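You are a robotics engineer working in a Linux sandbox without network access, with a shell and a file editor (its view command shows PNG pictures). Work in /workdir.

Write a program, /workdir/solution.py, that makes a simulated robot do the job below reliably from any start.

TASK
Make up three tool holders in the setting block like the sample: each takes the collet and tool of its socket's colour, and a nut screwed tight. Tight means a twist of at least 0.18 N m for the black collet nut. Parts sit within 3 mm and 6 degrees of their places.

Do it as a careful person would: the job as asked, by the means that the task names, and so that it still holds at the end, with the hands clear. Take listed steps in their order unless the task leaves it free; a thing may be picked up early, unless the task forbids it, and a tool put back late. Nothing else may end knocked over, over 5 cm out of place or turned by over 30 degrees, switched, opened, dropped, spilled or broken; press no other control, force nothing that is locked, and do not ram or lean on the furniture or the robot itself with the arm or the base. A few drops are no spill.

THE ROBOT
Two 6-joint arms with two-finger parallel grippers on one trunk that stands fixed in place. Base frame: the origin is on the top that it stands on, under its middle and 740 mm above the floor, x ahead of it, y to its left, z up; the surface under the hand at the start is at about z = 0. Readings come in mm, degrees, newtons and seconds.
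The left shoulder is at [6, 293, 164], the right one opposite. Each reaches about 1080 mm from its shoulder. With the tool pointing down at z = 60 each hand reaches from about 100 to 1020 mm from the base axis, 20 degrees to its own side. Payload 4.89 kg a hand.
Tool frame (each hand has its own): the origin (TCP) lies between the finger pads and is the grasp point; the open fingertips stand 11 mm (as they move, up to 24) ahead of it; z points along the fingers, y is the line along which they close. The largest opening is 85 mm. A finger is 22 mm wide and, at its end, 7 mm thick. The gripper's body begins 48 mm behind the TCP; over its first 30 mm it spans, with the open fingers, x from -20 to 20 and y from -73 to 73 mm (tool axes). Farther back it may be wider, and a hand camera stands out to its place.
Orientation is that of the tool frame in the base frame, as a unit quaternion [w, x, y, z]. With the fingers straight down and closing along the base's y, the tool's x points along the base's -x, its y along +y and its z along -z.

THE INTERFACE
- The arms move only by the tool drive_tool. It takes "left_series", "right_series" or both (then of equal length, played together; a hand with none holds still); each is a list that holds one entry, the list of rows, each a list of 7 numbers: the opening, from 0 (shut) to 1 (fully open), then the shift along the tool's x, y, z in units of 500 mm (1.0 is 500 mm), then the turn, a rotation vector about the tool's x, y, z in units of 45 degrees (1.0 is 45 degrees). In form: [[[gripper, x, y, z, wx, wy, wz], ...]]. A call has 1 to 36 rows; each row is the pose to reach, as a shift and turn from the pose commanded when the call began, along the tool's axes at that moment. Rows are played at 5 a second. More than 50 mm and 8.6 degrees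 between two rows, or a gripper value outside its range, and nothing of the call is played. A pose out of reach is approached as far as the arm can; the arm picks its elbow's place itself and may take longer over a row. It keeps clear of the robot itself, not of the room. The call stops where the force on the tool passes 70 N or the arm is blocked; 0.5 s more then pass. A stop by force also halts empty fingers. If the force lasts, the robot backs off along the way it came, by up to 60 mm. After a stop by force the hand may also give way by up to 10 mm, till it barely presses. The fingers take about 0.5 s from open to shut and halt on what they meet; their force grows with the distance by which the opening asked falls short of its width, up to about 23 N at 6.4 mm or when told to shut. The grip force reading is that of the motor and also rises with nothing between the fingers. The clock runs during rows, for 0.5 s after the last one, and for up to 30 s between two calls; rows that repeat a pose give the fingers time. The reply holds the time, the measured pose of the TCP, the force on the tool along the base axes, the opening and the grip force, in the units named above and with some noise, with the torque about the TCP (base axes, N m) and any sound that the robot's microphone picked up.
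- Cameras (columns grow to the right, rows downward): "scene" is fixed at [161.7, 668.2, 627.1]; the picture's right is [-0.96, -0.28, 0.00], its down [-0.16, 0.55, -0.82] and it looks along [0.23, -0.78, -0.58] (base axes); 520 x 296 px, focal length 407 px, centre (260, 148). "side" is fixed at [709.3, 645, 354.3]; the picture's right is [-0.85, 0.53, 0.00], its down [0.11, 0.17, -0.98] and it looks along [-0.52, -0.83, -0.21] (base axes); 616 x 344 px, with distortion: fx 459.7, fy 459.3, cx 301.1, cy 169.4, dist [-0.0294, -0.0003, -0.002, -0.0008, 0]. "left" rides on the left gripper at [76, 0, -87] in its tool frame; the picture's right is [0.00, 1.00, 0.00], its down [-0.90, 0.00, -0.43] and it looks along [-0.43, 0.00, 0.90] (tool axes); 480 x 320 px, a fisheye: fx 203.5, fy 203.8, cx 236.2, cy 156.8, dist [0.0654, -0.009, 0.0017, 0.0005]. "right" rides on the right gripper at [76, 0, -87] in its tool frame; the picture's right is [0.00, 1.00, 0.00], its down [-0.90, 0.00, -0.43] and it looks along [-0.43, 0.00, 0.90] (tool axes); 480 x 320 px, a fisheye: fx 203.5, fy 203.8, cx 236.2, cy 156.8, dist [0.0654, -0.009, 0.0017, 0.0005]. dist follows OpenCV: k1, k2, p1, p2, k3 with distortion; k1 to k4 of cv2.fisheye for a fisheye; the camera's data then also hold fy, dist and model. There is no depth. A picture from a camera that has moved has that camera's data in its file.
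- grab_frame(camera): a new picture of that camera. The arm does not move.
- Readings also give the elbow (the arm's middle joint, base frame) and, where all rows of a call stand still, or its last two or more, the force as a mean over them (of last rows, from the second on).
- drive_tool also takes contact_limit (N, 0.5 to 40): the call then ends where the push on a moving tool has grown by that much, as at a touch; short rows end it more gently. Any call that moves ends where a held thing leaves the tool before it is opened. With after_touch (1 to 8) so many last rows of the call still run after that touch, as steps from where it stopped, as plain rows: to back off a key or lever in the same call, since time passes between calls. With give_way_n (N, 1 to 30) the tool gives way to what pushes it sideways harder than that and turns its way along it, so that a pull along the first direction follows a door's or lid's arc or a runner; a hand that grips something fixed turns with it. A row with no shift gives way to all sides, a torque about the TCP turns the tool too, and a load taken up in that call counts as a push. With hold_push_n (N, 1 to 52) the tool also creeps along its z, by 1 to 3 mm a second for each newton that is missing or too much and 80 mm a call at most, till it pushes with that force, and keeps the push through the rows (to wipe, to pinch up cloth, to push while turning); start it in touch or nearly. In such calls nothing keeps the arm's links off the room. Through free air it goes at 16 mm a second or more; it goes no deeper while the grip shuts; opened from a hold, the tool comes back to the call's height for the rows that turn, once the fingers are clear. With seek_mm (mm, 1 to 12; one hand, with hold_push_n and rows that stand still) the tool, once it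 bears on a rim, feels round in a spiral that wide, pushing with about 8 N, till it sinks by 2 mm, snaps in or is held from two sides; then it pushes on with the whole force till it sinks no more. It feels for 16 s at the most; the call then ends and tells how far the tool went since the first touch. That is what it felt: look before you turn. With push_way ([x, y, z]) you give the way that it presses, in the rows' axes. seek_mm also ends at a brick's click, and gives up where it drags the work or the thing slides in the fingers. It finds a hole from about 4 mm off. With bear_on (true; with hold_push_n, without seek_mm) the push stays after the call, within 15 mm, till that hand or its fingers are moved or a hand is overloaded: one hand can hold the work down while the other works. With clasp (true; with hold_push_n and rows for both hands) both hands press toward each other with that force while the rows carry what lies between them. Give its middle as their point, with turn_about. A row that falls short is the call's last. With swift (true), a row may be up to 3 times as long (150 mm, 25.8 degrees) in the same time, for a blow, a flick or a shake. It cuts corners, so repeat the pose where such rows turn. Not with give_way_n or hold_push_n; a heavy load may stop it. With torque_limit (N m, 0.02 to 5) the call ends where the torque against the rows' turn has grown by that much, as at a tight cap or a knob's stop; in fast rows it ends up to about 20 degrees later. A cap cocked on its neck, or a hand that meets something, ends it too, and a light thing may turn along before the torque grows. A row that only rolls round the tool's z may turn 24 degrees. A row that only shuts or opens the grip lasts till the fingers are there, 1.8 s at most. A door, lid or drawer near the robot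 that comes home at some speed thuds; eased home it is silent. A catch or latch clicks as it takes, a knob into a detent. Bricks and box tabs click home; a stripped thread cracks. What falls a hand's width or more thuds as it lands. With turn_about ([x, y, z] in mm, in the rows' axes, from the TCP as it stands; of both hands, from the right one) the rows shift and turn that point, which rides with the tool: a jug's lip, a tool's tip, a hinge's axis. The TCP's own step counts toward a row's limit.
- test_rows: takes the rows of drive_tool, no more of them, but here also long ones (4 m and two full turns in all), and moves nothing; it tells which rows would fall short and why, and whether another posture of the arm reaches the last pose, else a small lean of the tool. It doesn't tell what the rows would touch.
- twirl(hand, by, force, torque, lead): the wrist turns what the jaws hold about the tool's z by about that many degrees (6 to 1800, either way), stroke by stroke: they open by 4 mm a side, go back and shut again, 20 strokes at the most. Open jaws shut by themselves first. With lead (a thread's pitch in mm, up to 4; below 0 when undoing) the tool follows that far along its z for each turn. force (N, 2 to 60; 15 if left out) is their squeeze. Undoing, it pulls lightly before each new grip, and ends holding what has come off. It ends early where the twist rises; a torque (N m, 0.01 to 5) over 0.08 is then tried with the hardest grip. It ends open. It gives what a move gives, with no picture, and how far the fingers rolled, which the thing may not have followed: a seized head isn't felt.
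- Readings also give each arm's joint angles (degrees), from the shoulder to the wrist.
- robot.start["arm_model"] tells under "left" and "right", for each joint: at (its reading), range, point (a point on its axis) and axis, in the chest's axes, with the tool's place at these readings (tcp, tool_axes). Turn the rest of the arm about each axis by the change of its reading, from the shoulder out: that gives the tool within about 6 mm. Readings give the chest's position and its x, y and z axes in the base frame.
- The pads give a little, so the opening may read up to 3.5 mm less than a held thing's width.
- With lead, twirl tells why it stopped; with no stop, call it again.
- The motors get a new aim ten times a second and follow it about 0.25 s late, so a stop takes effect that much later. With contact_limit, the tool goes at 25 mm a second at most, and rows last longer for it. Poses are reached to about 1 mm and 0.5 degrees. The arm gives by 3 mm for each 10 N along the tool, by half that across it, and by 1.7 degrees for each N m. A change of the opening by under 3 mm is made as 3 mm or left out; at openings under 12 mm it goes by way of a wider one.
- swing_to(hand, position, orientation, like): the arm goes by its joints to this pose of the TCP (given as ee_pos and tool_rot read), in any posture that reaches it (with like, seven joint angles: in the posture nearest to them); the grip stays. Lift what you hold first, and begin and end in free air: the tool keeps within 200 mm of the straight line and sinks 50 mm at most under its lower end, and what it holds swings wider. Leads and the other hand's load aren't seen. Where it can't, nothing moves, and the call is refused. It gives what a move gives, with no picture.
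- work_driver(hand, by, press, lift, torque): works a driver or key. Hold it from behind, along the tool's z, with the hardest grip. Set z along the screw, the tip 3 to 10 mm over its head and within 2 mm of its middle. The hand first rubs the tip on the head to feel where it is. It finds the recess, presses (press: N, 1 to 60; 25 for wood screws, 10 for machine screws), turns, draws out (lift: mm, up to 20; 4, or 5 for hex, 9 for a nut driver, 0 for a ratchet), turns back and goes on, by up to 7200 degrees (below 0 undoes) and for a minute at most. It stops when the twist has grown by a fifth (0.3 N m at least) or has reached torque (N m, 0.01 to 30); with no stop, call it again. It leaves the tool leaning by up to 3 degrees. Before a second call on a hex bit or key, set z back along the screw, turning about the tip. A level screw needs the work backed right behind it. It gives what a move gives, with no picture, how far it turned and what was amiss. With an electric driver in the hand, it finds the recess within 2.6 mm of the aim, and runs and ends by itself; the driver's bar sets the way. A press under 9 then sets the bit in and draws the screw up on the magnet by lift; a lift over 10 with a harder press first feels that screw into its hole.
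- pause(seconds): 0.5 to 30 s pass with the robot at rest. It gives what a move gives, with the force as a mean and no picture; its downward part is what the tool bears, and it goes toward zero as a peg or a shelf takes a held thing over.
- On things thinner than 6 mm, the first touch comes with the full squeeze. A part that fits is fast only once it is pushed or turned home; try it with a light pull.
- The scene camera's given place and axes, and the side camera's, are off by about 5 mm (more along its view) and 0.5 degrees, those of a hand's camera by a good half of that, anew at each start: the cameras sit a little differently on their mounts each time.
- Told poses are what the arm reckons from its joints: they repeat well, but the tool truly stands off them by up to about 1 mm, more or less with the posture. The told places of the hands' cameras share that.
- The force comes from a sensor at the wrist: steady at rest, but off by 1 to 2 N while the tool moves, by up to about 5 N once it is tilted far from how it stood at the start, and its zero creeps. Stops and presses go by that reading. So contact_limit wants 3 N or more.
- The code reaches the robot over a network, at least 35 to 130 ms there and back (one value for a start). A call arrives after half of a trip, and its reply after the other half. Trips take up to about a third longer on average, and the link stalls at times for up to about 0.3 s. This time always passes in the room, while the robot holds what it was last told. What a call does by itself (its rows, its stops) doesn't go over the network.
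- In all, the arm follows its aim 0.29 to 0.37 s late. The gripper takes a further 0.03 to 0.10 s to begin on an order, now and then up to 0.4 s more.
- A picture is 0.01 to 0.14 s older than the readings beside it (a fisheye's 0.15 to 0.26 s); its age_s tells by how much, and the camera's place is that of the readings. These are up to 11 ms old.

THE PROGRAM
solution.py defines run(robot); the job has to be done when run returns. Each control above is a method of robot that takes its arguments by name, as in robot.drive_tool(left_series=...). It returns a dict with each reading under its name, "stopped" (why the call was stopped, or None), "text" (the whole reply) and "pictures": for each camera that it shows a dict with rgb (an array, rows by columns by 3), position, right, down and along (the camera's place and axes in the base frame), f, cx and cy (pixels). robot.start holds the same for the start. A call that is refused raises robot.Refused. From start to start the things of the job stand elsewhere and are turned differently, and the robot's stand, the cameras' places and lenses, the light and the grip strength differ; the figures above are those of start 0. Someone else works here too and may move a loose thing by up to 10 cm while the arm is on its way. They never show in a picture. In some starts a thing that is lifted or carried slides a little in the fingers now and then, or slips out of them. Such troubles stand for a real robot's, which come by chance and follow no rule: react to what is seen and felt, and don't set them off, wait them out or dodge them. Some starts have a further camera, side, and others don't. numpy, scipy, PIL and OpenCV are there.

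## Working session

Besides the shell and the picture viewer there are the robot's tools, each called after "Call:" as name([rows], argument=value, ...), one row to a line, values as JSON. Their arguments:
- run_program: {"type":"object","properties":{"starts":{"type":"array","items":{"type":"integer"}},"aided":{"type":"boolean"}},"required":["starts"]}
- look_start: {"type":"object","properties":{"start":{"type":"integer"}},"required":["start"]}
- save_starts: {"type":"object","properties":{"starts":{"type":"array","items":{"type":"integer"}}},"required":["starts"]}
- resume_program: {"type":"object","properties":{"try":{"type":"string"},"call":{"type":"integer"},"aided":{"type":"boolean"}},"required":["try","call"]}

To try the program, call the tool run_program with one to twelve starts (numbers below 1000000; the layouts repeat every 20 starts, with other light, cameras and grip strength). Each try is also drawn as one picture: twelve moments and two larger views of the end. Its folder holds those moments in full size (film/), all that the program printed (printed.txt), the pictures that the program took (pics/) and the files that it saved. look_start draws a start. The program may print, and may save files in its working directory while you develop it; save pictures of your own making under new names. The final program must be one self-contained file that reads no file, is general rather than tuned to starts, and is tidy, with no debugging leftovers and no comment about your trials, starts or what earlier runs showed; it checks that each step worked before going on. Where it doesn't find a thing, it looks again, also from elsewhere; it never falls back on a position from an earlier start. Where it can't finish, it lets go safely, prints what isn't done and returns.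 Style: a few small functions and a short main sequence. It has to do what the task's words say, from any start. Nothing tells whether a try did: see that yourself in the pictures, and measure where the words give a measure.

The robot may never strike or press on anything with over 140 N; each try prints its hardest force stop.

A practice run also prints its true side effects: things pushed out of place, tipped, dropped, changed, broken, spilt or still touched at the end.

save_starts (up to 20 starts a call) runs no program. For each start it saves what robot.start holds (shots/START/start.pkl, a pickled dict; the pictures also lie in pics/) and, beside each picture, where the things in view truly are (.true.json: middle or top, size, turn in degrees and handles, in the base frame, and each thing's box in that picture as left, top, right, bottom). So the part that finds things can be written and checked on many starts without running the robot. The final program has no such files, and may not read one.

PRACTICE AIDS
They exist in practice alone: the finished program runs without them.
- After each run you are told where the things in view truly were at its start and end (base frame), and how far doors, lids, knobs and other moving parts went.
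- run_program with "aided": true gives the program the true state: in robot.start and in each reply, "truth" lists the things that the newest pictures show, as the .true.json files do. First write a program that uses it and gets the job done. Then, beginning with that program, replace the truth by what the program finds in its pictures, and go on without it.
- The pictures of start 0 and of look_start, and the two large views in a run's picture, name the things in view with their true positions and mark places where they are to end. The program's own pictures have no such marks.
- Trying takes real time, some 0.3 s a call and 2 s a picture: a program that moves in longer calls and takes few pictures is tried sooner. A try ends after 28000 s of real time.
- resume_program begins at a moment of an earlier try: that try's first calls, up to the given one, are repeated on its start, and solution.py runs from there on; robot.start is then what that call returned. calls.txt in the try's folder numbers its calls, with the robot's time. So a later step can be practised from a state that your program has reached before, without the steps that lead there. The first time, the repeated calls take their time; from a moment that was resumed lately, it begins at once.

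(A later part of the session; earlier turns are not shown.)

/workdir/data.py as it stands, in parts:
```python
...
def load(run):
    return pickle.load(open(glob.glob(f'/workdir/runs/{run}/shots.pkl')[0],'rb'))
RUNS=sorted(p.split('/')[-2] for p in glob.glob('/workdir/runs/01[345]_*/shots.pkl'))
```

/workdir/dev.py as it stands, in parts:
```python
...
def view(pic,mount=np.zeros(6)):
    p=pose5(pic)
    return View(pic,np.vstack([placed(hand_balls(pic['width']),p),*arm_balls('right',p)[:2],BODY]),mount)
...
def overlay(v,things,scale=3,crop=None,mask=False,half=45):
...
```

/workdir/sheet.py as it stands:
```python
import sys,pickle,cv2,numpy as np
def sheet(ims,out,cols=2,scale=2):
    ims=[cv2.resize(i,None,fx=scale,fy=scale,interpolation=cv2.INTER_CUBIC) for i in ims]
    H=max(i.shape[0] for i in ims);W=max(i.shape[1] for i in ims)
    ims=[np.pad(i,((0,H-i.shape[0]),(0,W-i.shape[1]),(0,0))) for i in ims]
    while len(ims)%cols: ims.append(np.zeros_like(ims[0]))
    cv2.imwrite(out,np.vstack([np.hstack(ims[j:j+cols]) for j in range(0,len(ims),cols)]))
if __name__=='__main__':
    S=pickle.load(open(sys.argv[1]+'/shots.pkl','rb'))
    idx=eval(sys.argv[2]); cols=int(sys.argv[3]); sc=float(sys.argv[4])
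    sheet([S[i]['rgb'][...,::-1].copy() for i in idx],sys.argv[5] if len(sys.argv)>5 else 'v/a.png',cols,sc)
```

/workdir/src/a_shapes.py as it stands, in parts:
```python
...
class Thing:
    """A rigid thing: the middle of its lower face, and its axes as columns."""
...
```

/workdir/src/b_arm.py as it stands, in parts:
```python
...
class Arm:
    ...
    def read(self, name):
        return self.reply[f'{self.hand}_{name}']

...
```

```bash
cd /workdir; cat src/b_arm.py; cat src/c_sight.py
```

```text
# ---------------------------------------------------------------- driving an arm

class Arm:
    def __init__(self, robot, hand):
        self.robot, self.hand, self.reply = robot, hand, robot.start
        self.opening, self.held = 85, None
        self.aim = self.measured()

    def read(self, name):
        return self.reply[f'{self.hand}_{name}']

    def measured(self):
        return np.array(self.read('ee_pos'), float), Rotation.from_quat(np.roll(self.read('tool_rot'), -1)).as_matrix()

    @property
    def pose(self):
        origin, axes = self.aim
        return np.r_[origin, heading(axes[:, 1]) - 90, np.degrees(np.arctan2(axes[2, 0], -axes[2, 2]))]

    def series(self, poses):
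        origin, axes = self.aim
        rows = [[self.opening / 85, *(axes.T @ (p - origin) / 500), *Rotation.from_matrix(axes.T @ r).as_rotvec(degrees=True) / 45]
                for p, r in map(frame, poses)]
        return {f'{self.hand}_series': [np.array(rows).tolist()]}

    def reaches(self, poses):
        return 'fall short' not in self.robot.test_rows(**self.series(poses))['text']

    def drive(self, poses, **options):
        """Plays the poses as rows; says whether they all ran."""
        self.reply = self.robot.drive_tool(**self.series(poses), **options)
        self.aim = frame(poses[-1])
        arrived = not self.reply['stopped'] and np.linalg.norm(self.measured()[0] - self.aim[0]) < 5
        if not arrived:
            self.aim = self.measured()
        return arrived

    def follow(self, poses, step=45, rest=0, **options):
        way = spaced([self.pose, *poses], step) + [poses[-1]] * rest
        return all(self.drive(way[i:i + 22], **options) for i in range(0, len(way), 22))

    def move(self, *poses, **options):
        if not self.follow(poses, **options):
            raise Trouble(self.reply['stopped'] or 'the arm fell short')

    def settle(self, pose):
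        """Moves to the pose, and takes out what the joints fall short by."""
        self.move(pose, rest=2)
        miss = pose[:2] - self.measured()[0][:2]
        if np.hypot(*miss) > 0.35:
            self.move(pose + np.r_[0.7 * miss, 0, 0, 0], rest=2)

    def grip(self, opening):
        self.opening = opening
        self.drive([self.pose] * 2)
        return self.read('grip_width')


# ---------------------------------------------------------------- finding a clear way

class Room:
    """What stands in the way of the right arm."""

    def __init__(self):
        self.things = []
        self.bench = np.array([[-np.inf, -np.inf], [np.inf, np.inf]])
        self.body = MAST

    def all(self, *kinds):
        return [thing for thing in self.things if thing.kind in kinds]

    def clearance(self, pose, hand, but=()):
        """The least room to spare at this pose; the hand is given as balls in the tool frame."""
        inner, outer, joints = arm_balls('right', pose)
        hand = placed(hand, pose)
        whole = np.vstack([hand, inner[7:], outer])
        walls = min((whole[:, 1] - whole[:, 3]).min() - self.bench[0, 1], self.bench[1, 0] - (whole[:, 0] + whole[:, 3]).max())
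        far = min(joints, walls - 20, ball_gap(hand, inner) - 30, ball_gap(outer[9:], inner[:15]) - 35, ball_gap(whole, self.body) - 15)
        if far < 0:
            return far
        near = np.vstack([hand, outer + [0, 0, 0, 15]])
        return min([far + 15, (hand[:, 2] - hand[:, 3]).min() + 1.5] + [thing.gap(near) for thing in self.things if thing not in but])

    def ways(self, start, goal, hand):
        """Yields clear ways, shortest first, each as three legs: up, across and down."""
        first, last = self.clearance(start, hand), self.clearance(goal, hand)
        lifts = (0, 25, 55, 100, 160)
        for up, down, bulge in sorted(itertools.product(lifts, lifts, (0, 70, 150)), key=sum):
            across = sweep('right', raised(start, up), raised(goal, down), bulge)
            poses = spaced([start, *across, goal], 20)
            if all(self.clearance(pose, hand) > min(14, first + 4 * i, last + 4 * (len(poses) - 1 - i) - 1) for i, pose in enumerate(poses)):
                yield [across[:1]] * (up > 0) + [across] + [[goal]] * (down > 0)


def hand_with(opening, held):
    return np.vstack([hand_balls(opening), held.balls()]) if held else hand_balls(opening)


def best_first(options, clearance, ample=8):
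    """Yields the clear ones of the (cost, option) pairs, cheapest first; room short of ample adds to the cost."""
    queue = [(cost, i, False, option) for i, (cost, option) in enumerate(options)]
    heapq.heapify(queue)
    while queue:
        cost, i, checked, option = heapq.heappop(queue)
        if checked:
            yield option
        elif (spare := clearance(option)) > 0:
            heapq.heappush(queue, (cost + max(0, ample - spare), i, True, option))


def travel(arm, room, goal, *onward):
    """Takes the hand to the goal if it can get there and on through the further poses; says whether it did."""
    for legs in itertools.islice(room.ways(arm.pose, goal, hand_with(arm.opening, arm.held)), 2):
        if arm.reaches([*itertools.chain(*legs), *onward]):
            for leg in legs:
                arm.move(*leg)
            return True
    return False


def travel_to_any(arm, room, options):
    for poses in itertools.islice(options, 12):
        if travel(arm, room, *poses):
            return poses
    raise Trouble('there is no clear way')


Grasp = namedtuple('Grasp', 'width pinch lowest')
GRASPS = {'holder': Grasp(28, 65, 50.5), 'collet': Grasp(22, 28, 18.5), 'nut': Grasp(38, 17, 7),
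          'tap': Grasp(8, 58, 38), 'reamer': Grasp(10, 58, 38), 'drill': Grasp(12, 58, 38)}


def grasp_pose(part, yaw, tilt, shift=0):
    """The pads cross the part's axis at its pinch height; no finger reaches below its lowest height."""
    width, pinch, lowest = GRASPS[part.kind]
    across, _, along = frame([0, 0, 0, yaw, tilt])[1].T
    depth = (pinch - lowest - 11 * abs(across @ part.axes[:, 2])) / -(along @ part.axes[:, 2])
    depth = np.clip(depth, 3.5, 20)
    return np.r_[part.at(0, 0, pinch) - (fingertip(width) - depth) * along + shift * across, yaw, tilt]


def grasp_turns(part):
    """Yaws and tilts at which the pads lie flat against the part."""
    if part.lean < 20:
        return itertools.product(range(0, 360, 15), (0, 15, -15, 30, -30, 45, -45))
    yaw = heading(part.axes[:, 2])
    return [(yaw + 90 - 90 * side, side * (part.lean - slant)) for side in (-1, 1) for slant in (30, 38, 45, 52)]


def put_pose(held, target, yaw):
    """The hand's pose, at this yaw, that stands the held part upright on the target."""
    tilt = np.degrees(np.arctan2(held.axes[0, 2], -held.axes[2, 2]))
    return np.r_[target.foot - frame([0, 0, 0, yaw, tilt])[1] @ held.foot, yaw, tilt]


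def put_yaws(held, target):
    """Yaws for putting the part down; a holder's flats have to face the socket's keys."""
    if held.kind != 'holder':
        return np.arange(0, 360, 15)
    upright = frame(put_pose(held, target, 0))[1] @ held.axes
    return heading(target.axes[:, 0]) - heading(upright[:, 0]) + np.array([0, 180])


# ---------------------------------------------------------------- pictures

# Brightness, red less green and blue less green, as logarithms relative to the bench: means, then spreads.
PAINTS = {
    'bench': (-0.08, 0.00, 0.00, 0.30, 0.03, 0.03), 'dark': (-0.80, 0.17, 0.15, 0.40, 0.05, 0.05),
    'grey': (0.10, 0.19, 0.14, 0.30, 0.04, 0.04), 'white': (0.60, 0.25, 0.08, 0.25, 0.04, 0.04),
    'steel': (0.05, 0.20, 0.11, 0.50, 0.05, 0.05), 'red': (-0.15, 0.95, 0.03, 0.35, 0.25, 0.10),
    'blue': (-0.10, -0.18, 0.52, 0.35, 0.15, 0.12), 'yellow': (0.00, 0.37, -0.80, 0.40, 0.10, 0.25),
}
PAINT_INDEX = {name: i for i, name in enumerate(PAINTS)}
MEANS, SPREADS = np.hsplit(np.array(list(PAINTS.values()), np.float32), 2)


def draw(canvas, pixels, value):
    cv2.fillConvexPoly(canvas, cv2.convexHull(np.round(pixels * 16).astype(np.int32)), value, shift=4)


class View:
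    """A picture of the fisheye camera, with its colours taken relative to the bench's green."""

    def __init__(self, picture, robot_balls, mount):
        self.picture = picture
        self.remount(mount)
        logs = np.log(cv2.GaussianBlur(picture['rgb'], (0, 0), 0.6).astype(np.float32) + 10)
        rows, columns = np.indices(logs.shape[:2])
        self.open = (np.hypot(columns - picture['cx'], rows - picture['cy']) < 228).astype(np.uint8)
        for ball in robot_balls:
            offset = ball[:3] - self.position
            size = (ball[3] + 1) / np.linalg.norm(offset)
            if size < 0.8 and offset @ self.axes[:, 2] > 0:
                cv2.circle(self.open, tuple(self.project(ball[:3]).round().astype(int)), round(1.08 * picture['f'] * np.arcsin(size)), 0, -1)
        green = (logs[..., 1] - logs[..., [0, 2]].mean(axis=2)) * self.open
        greenish = (green > 0.6 * np.percentile(green, 80)) & (logs[..., 1] > logs[..., [0, 2]].max(axis=2))
        logs -= np.median(logs[greenish], axis=0)
        self.colours = np.dstack([logs.mean(axis=2), logs[..., 0] - logs[..., 1], logs[..., 2] - logs[..., 1]])
        self.paints = np.argmin([(((self.colours - m) / s) ** 2).sum(axis=2) for m, s in zip(MEANS, SPREADS)], axis=0)

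    def remount(self, mount):
        """Corrects the told place of the camera by a shift and a turn along its own axes."""
        told = np.array([self.picture[name] for name in ('right', 'down', 'along')], float).T
        self.position = self.picture['position'] + told @ mount[:3]
        self.axes = told @ Rotation.from_rotvec(mount[3:], degrees=True).as_matrix()

    def lens(self, angle):
        return 1 + np.polyval([*self.picture['dist'][::-1], 0], angle ** 2)

    def project(self, points):
        local, p = (points - self.position) @ self.axes, self.picture
        off_axis = np.hypot(local[..., :1], local[..., 1:2]) + 1e-9
        angle = np.arctan2(off_axis, local[..., 2:])
        return local[..., :2] * angle * self.lens(angle) / off_axis * [p['f'], p['fy']] + [p['cx'], p['cy']]

    def point(self, pixels, height):
        """Where the rays through these pixels come down to this height."""
        p = self.picture
        flat = (pixels - np.array([p['cx'], p['cy']])) / [p['f'], p['fy']]
        angle = bent = np.hypot(flat[..., :1], flat[..., 1:]) + 1e-9
        for _ in range(8):
            angle = bent / self.lens(angle)
        rays = np.concatenate([flat / bent * np.sin(angle), np.cos(angle)], axis=-1) @ self.axes.T
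        return self.position + rays * (height - self.position[2]) / np.minimum(rays[..., 2:], -1e-3)

    def shows(self, point):
        column, row = self.project(point).round().astype(int)
        return 3 < row < self.open.shape[0] - 3 and 0 < column < self.open.shape[1] and self.open[row, column]

    def blobs(self, paint, known):
        """The middles of the patches of this paint that the known things do not account for."""
        covered = np.zeros_like(self.open)
        for thing in known:
            for piece in SHAPES[thing.kind]:
                if self.axes[:, 2] @ (thing.at(*piece.centre) - self.position) > 0 and (paint not in COLOURS or thing.paint(piece) == paint):
                    draw(covered, self.project(thing.foot + piece.corners @ thing.axes.T), 1)
        mask = (self.paints == PAINT_INDEX[paint]) & (self.open > cv2.dilate(covered, np.ones((3, 3))))
        mask = cv2.morphologyEx(mask.astype(np.uint8), cv2.MORPH_OPEN, np.ones((2, 2) if paint in COLOURS else (3, 3)))
        _, _, stats, middles = cv2.connectedComponentsWithStats(mask)
        return middles[1:][np.argsort(-stats[1:, cv2.CC_STAT_AREA])]


class Patch:
    """The part of a view round a thing, as a pinhole picture that scores any pose of that thing."""

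    def __init__(self, view, thing, known, reach):
        self.position = view.position
        distance = np.linalg.norm(thing.middle - view.position)
        along = (thing.middle - view.position) / distance
        right = np.cross(view.axes[:, 1], along)
        right /= np.linalg.norm(right)
        self.axes = np.c_[right, np.cross(along, right), along]
        half = (thing.radius + reach) / distance
        self.focal = min(3 * view.picture['f'], 90 / half)
        self.centre = int(half * self.focal)
        grid = (np.indices((2 * self.centre + 1,) * 2)[::-1].transpose(1, 2, 0) - self.centre) / self.focal
        pixels = view.project(view.position + along + grid @ self.axes[:, :2].T).astype(np.float32)
        colours = cv2.remap(view.colours, pixels, None, cv2.INTER_LINEAR)
        weight = cv2.remap(view.open, pixels, None, cv2.INTER_NEAREST)
        behind = np.zeros_like(weight)
        for other in sorted(known, key=lambda other: other.foot[2]):
            for piece, outline in self.outlines(other, SHAPES[other.kind]):
                draw(behind, outline, PAINT_INDEX[other.paint(piece)])
                if other.hides(piece, thing.at(*SHAPES[thing.kind][0].centre), view.position):
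                    draw(weight, outline, 0)
        self.weight = weight * np.float32(view.picture['f'] / self.focal) ** 2
        self.colours, self.behind, self.gains = colours, behind, {}

    def outlines(self, thing, pieces):
        """Yields the pieces from back to front, each with its corners in the picture."""
        height = (self.position - thing.foot) @ thing.axes[:, 2]
        turned, shifted = thing.axes.T @ self.axes, (thing.foot - self.position) @ self.axes
        for piece in sorted(pieces, key=lambda piece: -abs(piece.centre[2] - height)):
            local = piece.corners @ turned + shifted
            if local[:, 2].min() > 5:
                yield piece, local[:, :2] / local[:, 2:] * self.focal + self.centre

    def gain(self, paint):
        """From -1 to 1 in each pixel: how much more it looks like this paint than like what is known to be behind."""
        if paint not in self.gains:
            i = PAINT_INDEX[paint]
            spread = SPREADS[i] ** 2 + SPREADS[self.behind] ** 2
            front, back = (np.sqrt(((self.colours - mean) ** 2 / spread).sum(axis=2) + 0.1) for mean in (MEANS[i], MEANS[self.behind]))
            self.gains[paint] = self.weight * (back - front) / (back + front)
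        return self.gains[paint]

    def score(self, thing, pieces):
        """The gain of painting the thing into the picture, and the area over which it would be seen."""
        labels, paints = np.zeros_like(self.behind), sorted({thing.paint(piece) for piece in pieces})
        for piece, outline in self.outlines(thing, pieces):
            draw(labels, outline, 1 + paints.index(thing.paint(piece)))
        return np.array([sum(self.gain(paint)[labels == 1 + i].sum() for i, paint in enumerate(paints)), self.weight[labels > 0].sum()])


# ---------------------------------------------------------------- fitting shapes to pictures

Fit = namedtuple('Fit', 'thing gain match')


def freedoms(thing, across, height, lean=0):
    """Rows of (shift, turn) by which a thing at rest may differ from a guess."""
    rows = [[across, 0, 0, 0, 0, 0], [0, across, 0, 0, 0, 0], [0, 0, height, 0, 0, 0]]
    lying = 20 < thing.lean < 160
    if lying:
        rows += [[0, 0, 0, 0, 0, 25], [0, 0, 0, *np.cross(UP, thing.axes[:, 2]) * lean]]
    else:
        rows += [[0, 0, 0, lean, 0, 0], [0, 0, 0, 0, lean, 0]]
    if thing.kind not in ROUND:
        rows.append([0, 0, 0, *40 * thing.axes[:, 2]])
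    return np.array([row for row in rows if np.any(row)])


class Scorer:
    def __init__(self, views, thing, known, reach=20):
        self.patches = [Patch(view, thing, known, reach) for view in views]
        self.known = known

    def pieces(self, thing):
        """The pieces that are not sunk in something else and do not just mirror the bench."""
        shape = SHAPES[thing.kind]
        if thing.kind in ('holder', 'collet') and thing.lean < 20:
            return shape[:1] + shape[2:]
        if thing.kind in TOOLS.values():
            return [piece for piece in shape if all(other.gap(np.array([[*thing.at(*piece.centre), 0]])) > 0 for other in self.known)]
        return shape

    def score(self, thing, pieces):
        return sum((patch.score(thing, pieces) for patch in self.patches), np.zeros(2))

    def fit(self, thing, rows, rounds=2):
        pieces = self.pieces(thing)

        def loss(amounts):
            return amounts @ amounts - self.score(thing.shifted(amounts @ rows), pieces)[0]

        amounts = np.zeros(len(rows))
        for size in (0.5, 0.12)[:rounds]:
            simplex = amounts + np.vstack([np.zeros(len(rows)), size * np.eye(len(rows))])
            amounts = minimize(loss, amounts, method='Nelder-Mead', options=dict(initial_simplex=simplex, xatol=size / 12, fatol=np.inf)).x
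        thing = thing.shifted(amounts @ rows)
        gain, area = self.score(thing, pieces)
        return Fit(thing, gain, gain / (area + 10))
```

```bash
cd /workdir; cat src/dev_eye0.py src/dev_job0.py; cat dev.py data.py mock.py
```

```text
import pickle, time
KIND={'tool holder':'holder','collet':'collet','drill':'drill','reamer':'reamer','tap':'tap','sample':'sample','rack':'rack','stand':'stand','oil can':'can'}
def from_truth(t):
    k=[v for n,v in KIND.items() if n in t['name']]
    if 'collet nut' in t['name']: k=['nut']
    if 'holder rack' in t['name']: k=['rack']
    if not k: return None
    th=Thing(k[0],np.zeros(3),turn('z',t['yaw'])@turn('y',t['tilt']),next((c for c in COLOURS if t['name'].startswith(c)),None))
    th.foot=np.array(t['centre'])-th.axes[:,2]*t['size'][2]/2
    if k[0]=='sample': th.foot[2]=0
    return th
SHOTS=[]
class Eye:
    def __init__(self, arm, room): self.arm, self.room = arm, room
    def picture(self, tag, thing=None):
        self.arm.reply = self.arm.robot.pause(seconds=0.5)
        r = self.arm.robot.grab_frame(camera='right')
        pic = dict(r['pictures']['right'], tag=tag, truth=r.get('truth'), pose=self.arm.measured(), width=self.arm.read('grip_width'), clock=self.arm.reply['clock'],
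                   thing=None if thing is None else (thing.kind, thing.colour, thing.foot, thing.axes))
        SHOTS.append(pic)
        self.true = [x for x in map(from_truth, pic['truth']) if x]
        return pic
    def nearest(self, thing):
        same = [t for t in self.true if t.kind == thing.kind and t.colour == thing.colour]
        return min(same, key=lambda t: np.linalg.norm(t.middle - thing.middle), default=None)
    def survey(self, tag='survey'):
        self.picture(tag)
        for t in self.true:
            if not any(o.kind == t.kind and o.colour == t.colour and np.linalg.norm(o.middle - t.middle) < 15 for o in self.room.things): self.room.things.append(t)
        if not self.room.all('block') and self.room.all('sample'):
            s = self.room.all('sample')[0].foot
            self.room.things.append(Thing('block', s - [270, 0, 0], turn('z', 90)))
            self.room.bench = np.array([[s[0]-630, s[1]-650], [s[0]+250, s[1]+650]])
    def refind(self, thing, tag):
        self.picture(tag, thing)
        t = self.nearest(thing)
        if t is None: print('  not in view', thing.kind); return False
        d = np.linalg.norm(t.middle - thing.middle)
        if d > 3: print('  MOVED', tag, thing.kind, thing.middle.round(), '->', t.middle.round(), 'lean %.0f' % t.lean, 'hand', self.arm.pose.round())
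        thing.foot, thing.axes = t.foot, t.axes
        return d < 6
    def in_hand(self, tag):
        held = self.arm.held
        self.picture(tag, held.carried(*self.arm.measured()))
        t = self.nearest(held.carried(*self.arm.measured()))
        if t is None: print('  held thing not listed'); return
        new = t.seen_from(*self.arm.measured())
        print('  ', 'TROUBLE slid' if np.linalg.norm(new.middle - held.middle) > 2 or t.lean > 1 else '', tag, held.kind, 'shift', (new.middle - held.middle).round(1), 'lean %.1f' % t.lean, 'w', self.arm.read('grip_width'))
        if t.lean < 1 or True: held.foot = held.foot + new.middle - held.middle
        if t.lean < 3 and held.kind == 'holder': held.axes = replace(t, axes=turn('z', heading(t.axes[:, 0]))).seen_from(*self.arm.measured()).axes if abs(self.arm.pose[4] - put_pose(held, held, 0)[4]) < 1 else held.axes


# ---------------------------------------------------------------- the job

PARKED = np.array([-105.0, 870, 350, 110, 0])
SURVEY = [(400, -100, 320, 0, 0), (500, -400, 320, 0, 0), (340, -400, 300, 0, 20), (230, -200, 300, 30, 20),
          (230, 160, 320, 0, 0), (480, 190, 300, 0, 0)]
Seat = namedtuple('Seat', 'height release approach')
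SEATS = {'holder': Seat(8, 1, 52), 'collet': Seat(60, 6, 36), 'nut': Seat(78, 0, 84),
         'tap': Seat(60, 1, 44), 'reamer': Seat(60, 1, 44), 'drill': Seat(60, 1, 44)}
HOVER, NEAR = 115, 55
TWIRL = False


def park(robot):
    arm = Arm(robot, 'left')
    arm.move(*sweep('left', arm.pose, PARKED))
    return np.vstack(arm_balls('left', PARKED)[:2])


def turn_cost(arm, pose):
    return abs(wrapped(pose[3] - wrist_polar('right', pose)[2]) - wrapped(arm.pose[3] - wrist_polar('right', arm.pose)[2])) / 200


def put_options(arm, room, held, target):
    seat, hand = SEATS[held.kind], hand_balls(GRASPS[held.kind].width + 12)
    poses = [put_pose(held, target, yaw) for yaw in put_yaws(held, target)]
    return best_first([(turn_cost(arm, pose), (raised(pose, seat.approach), raised(pose, seat.release))) for pose in poses],
                      lambda poses: min(room.clearance(pose, hand) for pose in poses))


def pick(arm, room, eye, part, target):
    def clearance(option):
        pose, hand = grasp_pose(part, *option[:3]), hand_balls(option[3])
        spare = room.clearance(pose, hand, [part])
        return spare if spare < 0 else min(spare, *(room.clearance(p, hand, [part]) for p in (backed(pose, HOVER), raised(pose, 60))))

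    width = GRASPS[part.kind].width
    while True:
        options = [(0.1 * abs(tilt) + 0.4 * abs(shift) + 0.2 * (18 - play) + turn_cost(arm, grasp_pose(part, yaw, tilt)), (yaw, tilt, shift, width + play))
                   for (yaw, tilt), shift, play in itertools.product(grasp_turns(part), (0, -5, 5), (18, 8))]
        for *grasp, opening in itertools.islice(best_first(options, clearance), 40):
            pose = grasp_pose(part, *grasp)
            arm.opening = opening
            held = part.seen_from(*frame(pose))
            room.things.remove(part)
            ok = any(next(room.ways(raised(pose, 60), above, hand_with(width, held)), None) for above, _ in itertools.islice(put_options(arm, room, held, target), 2))
            room.things.append(part)
            if ok and travel(arm, room, backed(pose, HOVER), pose, raised(pose, 60)):
                break
        else:
            raise Trouble('no grasp')
        print('pick', part.kind, part.colour, part.foot.round(), grasp, opening, 't', arm.reply['clock'])
        if not eye.refind(part, 'hover'): continue
        arm.move(backed(grasp_pose(part, *grasp), NEAR))
        if not eye.refind(part, 'near'): arm.move(backed(pose, HOVER)); continue
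        pose = grasp_pose(part, *grasp)
        if arm.follow([pose], step=8, contact_limit=8) and abs(arm.grip(0) - width) < 4: break
        print('TROUBLE missed', arm.read('grip_width'), arm.reply['stopped'])
        arm.grip(opening)
        arm.move(backed(pose, HOVER))
        eye.refind(part, 'missed')
    room.things.remove(part)
    arm.held = part.seen_from(*arm.measured())
    eye.in_hand('gripped')
    arm.move(raised(arm.pose, 60), step=20)
    eye.in_hand('lifted')


def put(arm, room, eye, target):
    seat, width = SEATS[target.kind], GRASPS[target.kind].width
    above, _ = travel_to_any(arm, room, put_options(arm, room, arm.held, target))
    eye.in_hand('above')
    yaw = min(put_yaws(arm.held, target), key=lambda yaw: abs(wrapped(yaw - above[3])))
    pose = put_pose(arm.held, target, yaw)
    arm.settle(raised(pose, seat.approach))
    ok = arm.follow([raised(arm.pose, seat.release - seat.approach)], step=5, contact_limit=5)
    print('   put', target.kind, 'yaw %.0f tilt %.0f' % tuple(pose[3:]), ok, 'short %.1f' % (arm.measured()[0][2] - pose[2]), arm.reply['stopped'], arm.read('wrist_force'))
    arm.grip(width + 12)
    arm.held = None
    arm.move(raised(arm.pose, 65 if target.kind != 'nut' else 85))
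    placed = replace(target)
    room.things.append(placed)
    eye.refind(placed, 'placed')
    print('   now', (placed.foot - target.foot).round(1), 'yaw %.0f lean %.0f' % (heading(placed.axes[:, 0]), placed.lean))
    return placed


def tighten(arm, room, eye, nut, target):
    arm.opening = 52
    pose = np.r_[target.foot + 31 * UP, 0, 0]
    travel_to_any(arm, room, iter([[raised(pose, 85), pose]]))
    arm.move(pose, step=8, contact_limit=8)
    arm.settle(pose)
    t = time.time()
    r = arm.reply = arm.robot.twirl(hand='right', by=1500, force=15, lead=1.5, torque=0.32)
    arm.aim = arm.measured()
    print('   twirl %.0fs' % (time.time() - t), r['clock'], arm.pose.round(1), ' | '.join(l for l in r['text'].split('\n') if not l.startswith(('left', 'right', 'chest', 'clock')))[:400])
    arm.move(raised(arm.pose, 85))
    eye.refind(nut, 'tight')
    print('   now', (nut.foot - target.foot).round(1))


def job(robot):
    arm, room = Arm(robot, 'right'), Room()
    eye = Eye(arm, room)
    room.body = np.vstack([MAST, park(robot)])
    for pose in SURVEY:
        travel_to_any(arm, room, iter([[np.array(pose, float)]]))
        eye.survey()
    block = room.all('block')[0]
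    for yaw, tilt in ((-70, 20), (90, -15), (10, 25)):
        pose = np.array([0, 0, 0, yaw, tilt], float)
        axes = frame(pose)[1]
        pose[:3] = block.at(0, 0, BLOCK_TOP) - axes @ ([76, 0, -87] + 270 * np.array([-0.33, 0, 0.94]))
        travel_to_any(arm, room, iter([[pose]]))
        eye.survey('block')
    print('things', sorted(t.kind for t in room.things), 't', arm.reply['clock'])
    loose = room.all(*GRASPS)
    def target(kind, colour):
        return Thing(kind, block.at((COLOURS.index(colour) - 1) * SOCKET_PITCH, 0, SEATS[kind].height), block.axes, None if kind in ('holder', 'nut') else colour)
    steps = [target('holder', c) for c in COLOURS] + [target('collet', c) for c in COLOURS] + [target(k, c) for c in COLOURS for k in (TOOLS[c], 'nut')]
    skip = []
    for i, goal in enumerate(steps):
        if goal.foot[1] in skip: continue
        part = min((p for p in loose if p.kind == goal.kind and p.colour == goal.colour), key=lambda p: np.linalg.norm(p.foot - goal.foot))
        loose.remove(part)
        try:
            pick(arm, room, eye, part, goal)
            part = put(arm, room, eye, goal)
            if goal.kind == 'nut' and TWIRL: tighten(arm, room, eye, part, goal)
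        except Trouble as e:
            print('TROUBLE', e, arm.pose.round(), arm.read('grip_width'), arm.reply['clock'])
            eye.picture('trouble')
            t = eye.nearest(part); print('   part now', t and (t.middle.round(), t.lean))
            arm.held = None; arm.grip(60); travel(arm, room, raised(arm.pose, 60))
            eye.picture('trouble2')
            t = eye.nearest(part); print('   part now', t and (t.middle.round(), t.lean))
            if t is not None and t.lean < 5 and t.foot[2] < 5 and len(steps) < 15:
                part.foot, part.axes = t.foot, t.axes
                loose.append(part); steps.insert(i + 1, goal)
                if part not in room.things: room.things.append(part)
            elif goal.kind in ('holder', 'collet'): skip.append(goal.foot[1])


def run(robot):
    import sys
    t = time.time()
    out, sys.stdout = sys.stdout, open('log.txt', 'w', buffering=1)
    try:
        job(robot)
    finally:
        pickle.dump(SHOTS, open('shots.pkl', 'wb'))
        sys.stdout = out
        print(''.join(l[:170].rstrip() + '\n' for l in open('log.txt') if 'MOVED' in l or 'TROUBLE' in l or 'part now' in l))
        print('real time %.0f' % (time.time() - t))
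import sys,pickle,time,glob
exec(''.join(open(f'/workdir/src/{n}.py').read() for n in ('a_shapes','b_arm','c_sight')))
import os
if os.path.exists('/workdir/src/d_find.py'): exec(open('/workdir/src/d_find.py').read())
from data import load,RUNS
from sheet import sheet
exec('KIND='+open('/workdir/t_plan.py').read().split('KIND=')[1].split('def layout')[0])
PARK=np.array([-105.0, 870, 350, 110, 0]); BODY=np.vstack([MAST,*arm_balls('left',PARK)[:2]])
def pose5(pic):
    o,A=pic['pose']; return np.r_[o,heading(A[:,1])-90,np.degrees(np.arctan2(A[2,0],-A[2,2]))]
def view(pic,mount=np.zeros(6)):
    p=pose5(pic)
    return View(pic,np.vstack([placed(hand_balls(pic['width']),p),*arm_balls('right',p)[:2],BODY]),mount)
def true_things(pics):
    out=[]
    for pic in pics:
        for t in filter(None,map(from_truth,pic['truth'])):
            if not any(o.kind==t.kind and o.colour==t.colour and np.linalg.norm(o.middle-t.middle)<10 for o in out): out.append(t)
    return out
def true_block(S):
    s=[t for t in true_things(S[:9]) if t.kind=='sample'][0].foot-[270,0,0]
    return [Thing('socket',s+[0,72*(i-1),0],turn('z',90),c) for i,c in enumerate(COLOURS)]+[Thing('tab',s+[0,117*i,0],turn('z',90)) for i in(-1,1)]
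def overlay(v,things,scale=3,crop=None,mask=False,half=45):
    im=v.picture['rgb'][...,::-1].copy()
    if mask: im[v.open==0]=im[v.open==0]//2+np.uint8([60,0,60])
    im=cv2.resize(im,None,fx=scale,fy=scale,interpolation=cv2.INTER_CUBIC)
    for t in things:
        for p in SHAPES[t.kind]:
            P=t.foot+p.corners@t.axes.T
            if ((P-v.position)@v.axes[:,2]).min()>0: cv2.polylines(im,[cv2.convexHull((((v.project(P)+.5)*scale-.5)*16).astype(np.int32))],True,(255,0,255),1,cv2.LINE_AA,4)
    if crop is not None:
        c=((v.project(crop)+.5)*scale).astype(int); h=int(half*scale); c=np.clip(c,0,np.array(im.shape[1::-1])); im=np.pad(im,((h,h),(h,h),(0,0)))[c[1]:c[1]+2*h,c[0]:c[0]+2*h]
    return im
import pickle,glob,numpy as np
def load(run):
    return pickle.load(open(glob.glob(f'/workdir/runs/{run}/shots.pkl')[0],'rb'))
RUNS=sorted(p.split('/')[-2] for p in glob.glob('/workdir/runs/01[345]_*/shots.pkl'))
import sys,pickle,runpy,copy,numpy as np,os
from scipy.spatial.transform import Rotation as Rot
from truth import truth
class Mock:
    class Refused(Exception): pass
    def __init__(s,i):
        s.start=pickle.load(open(f'shots/{i}/start.pkl','rb')); s.r=dict(s.start); s.T=copy.deepcopy(truth(i)); s.held=None; s.n=0
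        s.P={h:(np.array(s.r[h+'_ee_pos'],float),Rot.from_quat(np.roll(s.r[h+'_tool_rot'],-1)).as_matrix()) for h in('left','right')}
    def drive_tool(s,left_series=None,right_series=None,**k):
        h='left' if left_series else 'right'; rows=np.array((left_series or right_series)[0]); p,R=s.P[h]
        d=np.diff(np.vstack([np.zeros(7),rows]),axis=0)
        assert len(rows)<=36 and np.linalg.norm(d[:,1:4],axis=1).max()*500<=50 and np.linalg.norm(d[:,4:],axis=1).max()*45<=8.6,(d*[1,500,500,500,45,45,45]).round(1)
        p2,R2=p+R@rows[-1,1:4]*500,R@Rot.from_rotvec(rows[-1,4:]*45,degrees=True).as_matrix(); s.P[h]=p2,R2
        if h=='right':
            if rows[-1,0]==0 and s.held is None:
                s.held=min(s.T,key=lambda t:np.linalg.norm(np.array(t['centre'])-p-20*R[:,2])); s.loc=R.T@(s.held['centre']-p); s.y0=s.held['yaw']-np.degrees(np.arctan2(R[1,1],R[0,1]))
            if rows[-1,0]>0: s.held=None
            if s.held is not None: s.held['centre']=list(p2+R2@s.loc); s.held['yaw']=s.y0+np.degrees(np.arctan2(R2[1,1],R2[0,1]))
        s.r=dict(s.r); s.r['clock']+=0.5+0.2*len(rows); s.n+=1
        s.r[h+'_ee_pos']=list(p2); s.r[h+'_tool_rot']=list(np.roll(Rot.from_matrix(R2).as_quat(),1)); s.r[h+'_grip_width']=rows[-1,0]*85 if s.held is None else (28 if s.held['size'][0]==44 else s.held['size'][0])
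        return s.r
    def test_rows(s,**k): return {'text':'ok'}
    def pause(s,seconds): s.r['clock']+=seconds; return s.r
    def twirl(s,**k): return dict(s.r,text='')
    def grab_frame(s,camera): return {'pictures':{'right':{}},'truth':copy.deepcopy(s.T)}
if __name__=='__main__':
    m=Mock(int(sys.argv[1])); g=runpy.run_path('solution.py'); os.chdir('/tmp'); g['run'](m); print(m.n,m.r['clock'])
```

```bash
cd /workdir; cat sheet.py; cat > q1.py <<'E'
exec(open('dev.py').read())
S=load(RUNS[3]); print(RUNS)
ims=[cv2.resize(p['rgb'][...,::-1],None,fx=1.3,fy=1.3,interpolation=cv2.INTER_CUBIC) for p in S[:9]]
cv2.imwrite('v/a.png',np.vstack([np.hstack(ims[i:i+3]) for i in (0,3,6)]))
print([ (p['tag'],p['thing'] and p['thing'][0]) for p in S])
print(S[0]['truth'])
E
python q1.py
```

```text
import sys,pickle,cv2,numpy as np
def sheet(ims,out,cols=2,scale=2):
    ims=[cv2.resize(i,None,fx=scale,fy=scale,interpolation=cv2.INTER_CUBIC) for i in ims]
    H=max(i.shape[0] for i in ims);W=max(i.shape[1] for i in ims)
    ims=[np.pad(i,((0,H-i.shape[0]),(0,W-i.shape[1]),(0,0))) for i in ims]
    while len(ims)%cols: ims.append(np.zeros_like(ims[0]))
    cv2.imwrite(out,np.vstack([np.hstack(ims[j:j+cols]) for j in range(0,len(ims),cols)]))
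if __name__=='__main__':
    S=pickle.load(open(sys.argv[1]+'/shots.pkl','rb'))
    idx=eval(sys.argv[2]); cols=int(sys.argv[3]); sc=float(sys.argv[4])
    sheet([S[i]['rgb'][...,::-1].copy() for i in idx],sys.argv[5] if len(sys.argv)>5 else 'v/a.png',cols,sc)
['013_start5', '014_start101', '014_start102', '014_start103', '014_start104', '015_start121', '015_start126', '015_start127', '015_start129', '015_start130', '015_start131', '015_start132', '015_start133', '015_start134', '015_start135', '015_start137', '015_start138']
[('survey', None), ('survey', None), ('survey', None), ('survey', None), ('survey', None), ('survey', None), ('block', None), ('block', None), ('block', None), ('hover', 'holder'), ('near', 'holder'), ('gripped', 'holder'), ('lifted', 'holder'), ('above', 'holder'), ('placed', 'holder'), ('hover', 'holder'), ('near', 'holder'), ('gripped', 'holder'), ('lifted', 'holder'), ('above', 'holder'), ('placed', 'holder'), ('hover', 'holder'), ('near', 'holder'), ('gripped', 'holder'), ('lifted', 'holder'), ('above', 'holder'), ('placed', 'holder'), ('hover', 'collet'), ('near', 'collet'), ('gripped', 'collet'), ('lifted', 'collet'), ('above', 'collet'), ('placed', 'collet'), ('hover', 'collet'), ('near', 'collet'), ('gripped', 'collet'), ('lifted', 'collet'), ('above', 'collet'), ('placed', 'collet'), ('hover', 'collet'), ('near', 'collet'), ('gripped', 'collet'), ('lifted', 'collet'), ('above', 'collet'), ('placed', 'collet'), ('hover', 'tap'), ('near', 'tap'), ('gripped', 'tap'), ('lifted', 'tap'), ('above', 'tap'), ('placed', 'tap'), ('hover', 'nut'), ('near', 'nut'), ('hover', 'nut'), ('near', 'nut'), ('gripped', 'nut'), ('lifted', 'nut'), ('above', 'nut'), ('placed', 'nut'), ('hover', 'reamer'), ('near', 'reamer'), ('gripped', 'reamer'), ('lifted', 'reamer'),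 ('above', 'reamer'), ('placed', 'reamer'), ('hover', 'nut'), ('near', 'nut'), ('gripped', 'nut'), ('lifted', 'nut'), ('above', 'nut'), ('placed', 'nut'), ('hover', 'drill'), ('near', 'drill'), ('gripped', 'drill'), ('lifted', 'drill'), ('above', 'drill'), ('placed', 'drill'), ('hover', 'nut'), ('near', 'nut'), ('gripped', 'nut'), ('lifted', 'nut'), ('above', 'nut'), ('placed', 'nut')]
[{'name': 'tool holder', 'centre': [442.0, 190.0, 37.0], 'size': [44.0, 36.0, 74.0], 'yaw': 129.0, 'tilt': 0, 'foot_top_z': [0.0, 74.0]}, {'name': 'red collet', 'centre': [254.0, -222.0, 17.0], 'size': [22.0, 22.0, 33.0], 'yaw': -53.0, 'tilt': 0, 'foot_top_z': [0.0, 33.0]}, {'name': 'red-banded drill', 'centre': [303.0, -425.0, 48.0], 'size': [12.0, 12.0, 88.0], 'yaw': -76.0, 'tilt': 0, 'foot_top_z': [4.0, 92.0]}, {'name': 'tool holder', 'centre': [526.0, 9.0, 37.0], 'size': [44.0, 36.0, 74.0], 'yaw': 145.0, 'tilt': 0, 'foot_top_z': [0.0, 74.0]}, {'name': 'blue collet', 'centre': [398.0, -229.0, 17.0], 'size': [22.0, 22.0, 33.0], 'yaw': 178.0, 'tilt': 0, 'foot_top_z': [0.0, 33.0]}, {'name': 'blue-banded reamer', 'centre': [315.0, -474.0, 45.0], 'size': [10.0, 10.0, 82.0], 'yaw': -76.0, 'tilt': 0, 'foot_top_z': [4.0, 86.0]}, {'name': 'tool holder', 'centre': [410.0, -146.0, 37.0], 'size': [44.0, 36.0, 74.0], 'yaw': -122.0, 'tilt': 0, 'foot_top_z': [0.0, 74.0]}, {'name': 'yellow collet', 'centre': [392.0, -306.0, 17.0], 'size': [22.0, 22.0, 33.0], 'yaw': -48.0, 'tilt': 0, 'foot_top_z': [0.0, 33.0]}, {'name': 'yellow-banded tap', 'centre': [290.0, -377.0, 42.0], 'size': [8.0, 8.0, 76.0], 'yaw': -76.0, 'tilt': 0, 'foot_top_z': [4.0, 80.0]}, {'name': 'black collet nut', 'centre': [446.0, -31.0, 12.0], 'size': [38.0, 38.0, 23.0], 'yaw': 167.0, 'tilt': 0, 'foot_top_z': [0.0, 23.0]}, {'name': 'black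 collet nut', 'centre': [486.0, -229.0, 12.0], 'size': [38.0, 38.0, 23.0], 'yaw': 180.0, 'tilt': 0, 'foot_top_z': [0.0, 23.0]}, {'name': 'black collet nut', 'centre': [502.0, 84.0, 12.0], 'size': [38.0, 38.0, 23.0], 'yaw': -76.0, 'tilt': 0, 'foot_top_z': [0.0, 23.0]}, {'name': 'finished sample chuck', 'centre': [570.0, -130.0, 82.0], 'size': [44.0, 38.0, 135.0], 'yaw': -90.0, 'tilt': 0, 'foot_top_z': [14.0, 149.0]}, {'name': 'holder rack', 'centre': [330.0, 140.0, 20.0], 'size': [200.0, 64.0, 40.0], 'yaw': -90.0, 'tilt': 0, 'foot_top_z': [0.0, 40.0]}]
```

View /workdir/v/a.png

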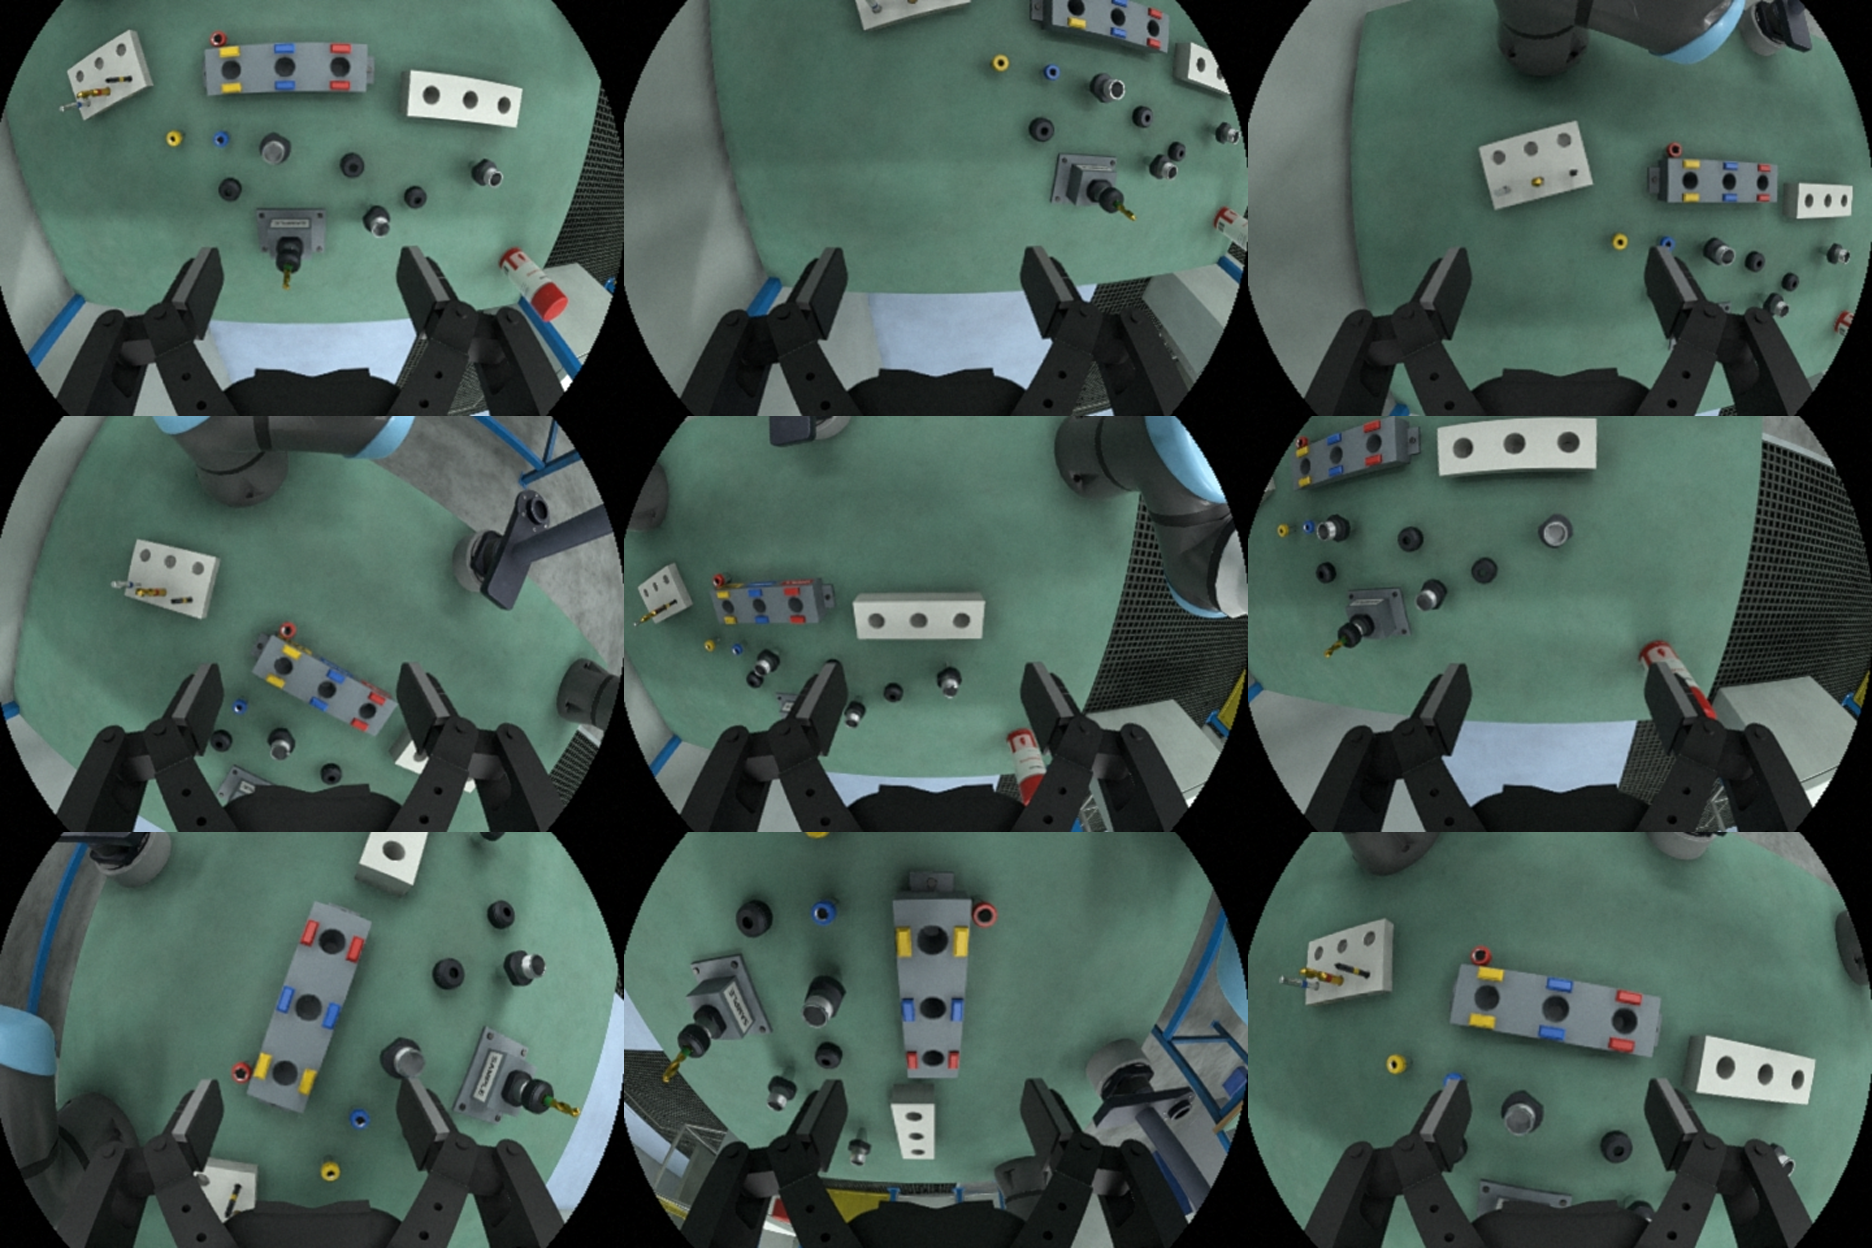

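```bash
cd /workdir; cat > q2.py <<'E'
exec(open('dev.py').read())
S=load(RUNS[7])
ims=[]
for kind in ('holder','collet','reamer','tap','nut'):
    i=[i for i,p in enumerate(S) if p['tag']=='gripped' and p['thing'][0]==kind][0]
    for p in S[i-2:i+4]:
        v=view(p); t=Thing(p['thing'][0],*p['thing'][2:],p['thing'][1])
        ims.append(overlay(v,[],2.2,t.middle,half=70))
sheet(ims,'v/a.png',6,1)
E
python q2.py
```

```text
(no output)
```

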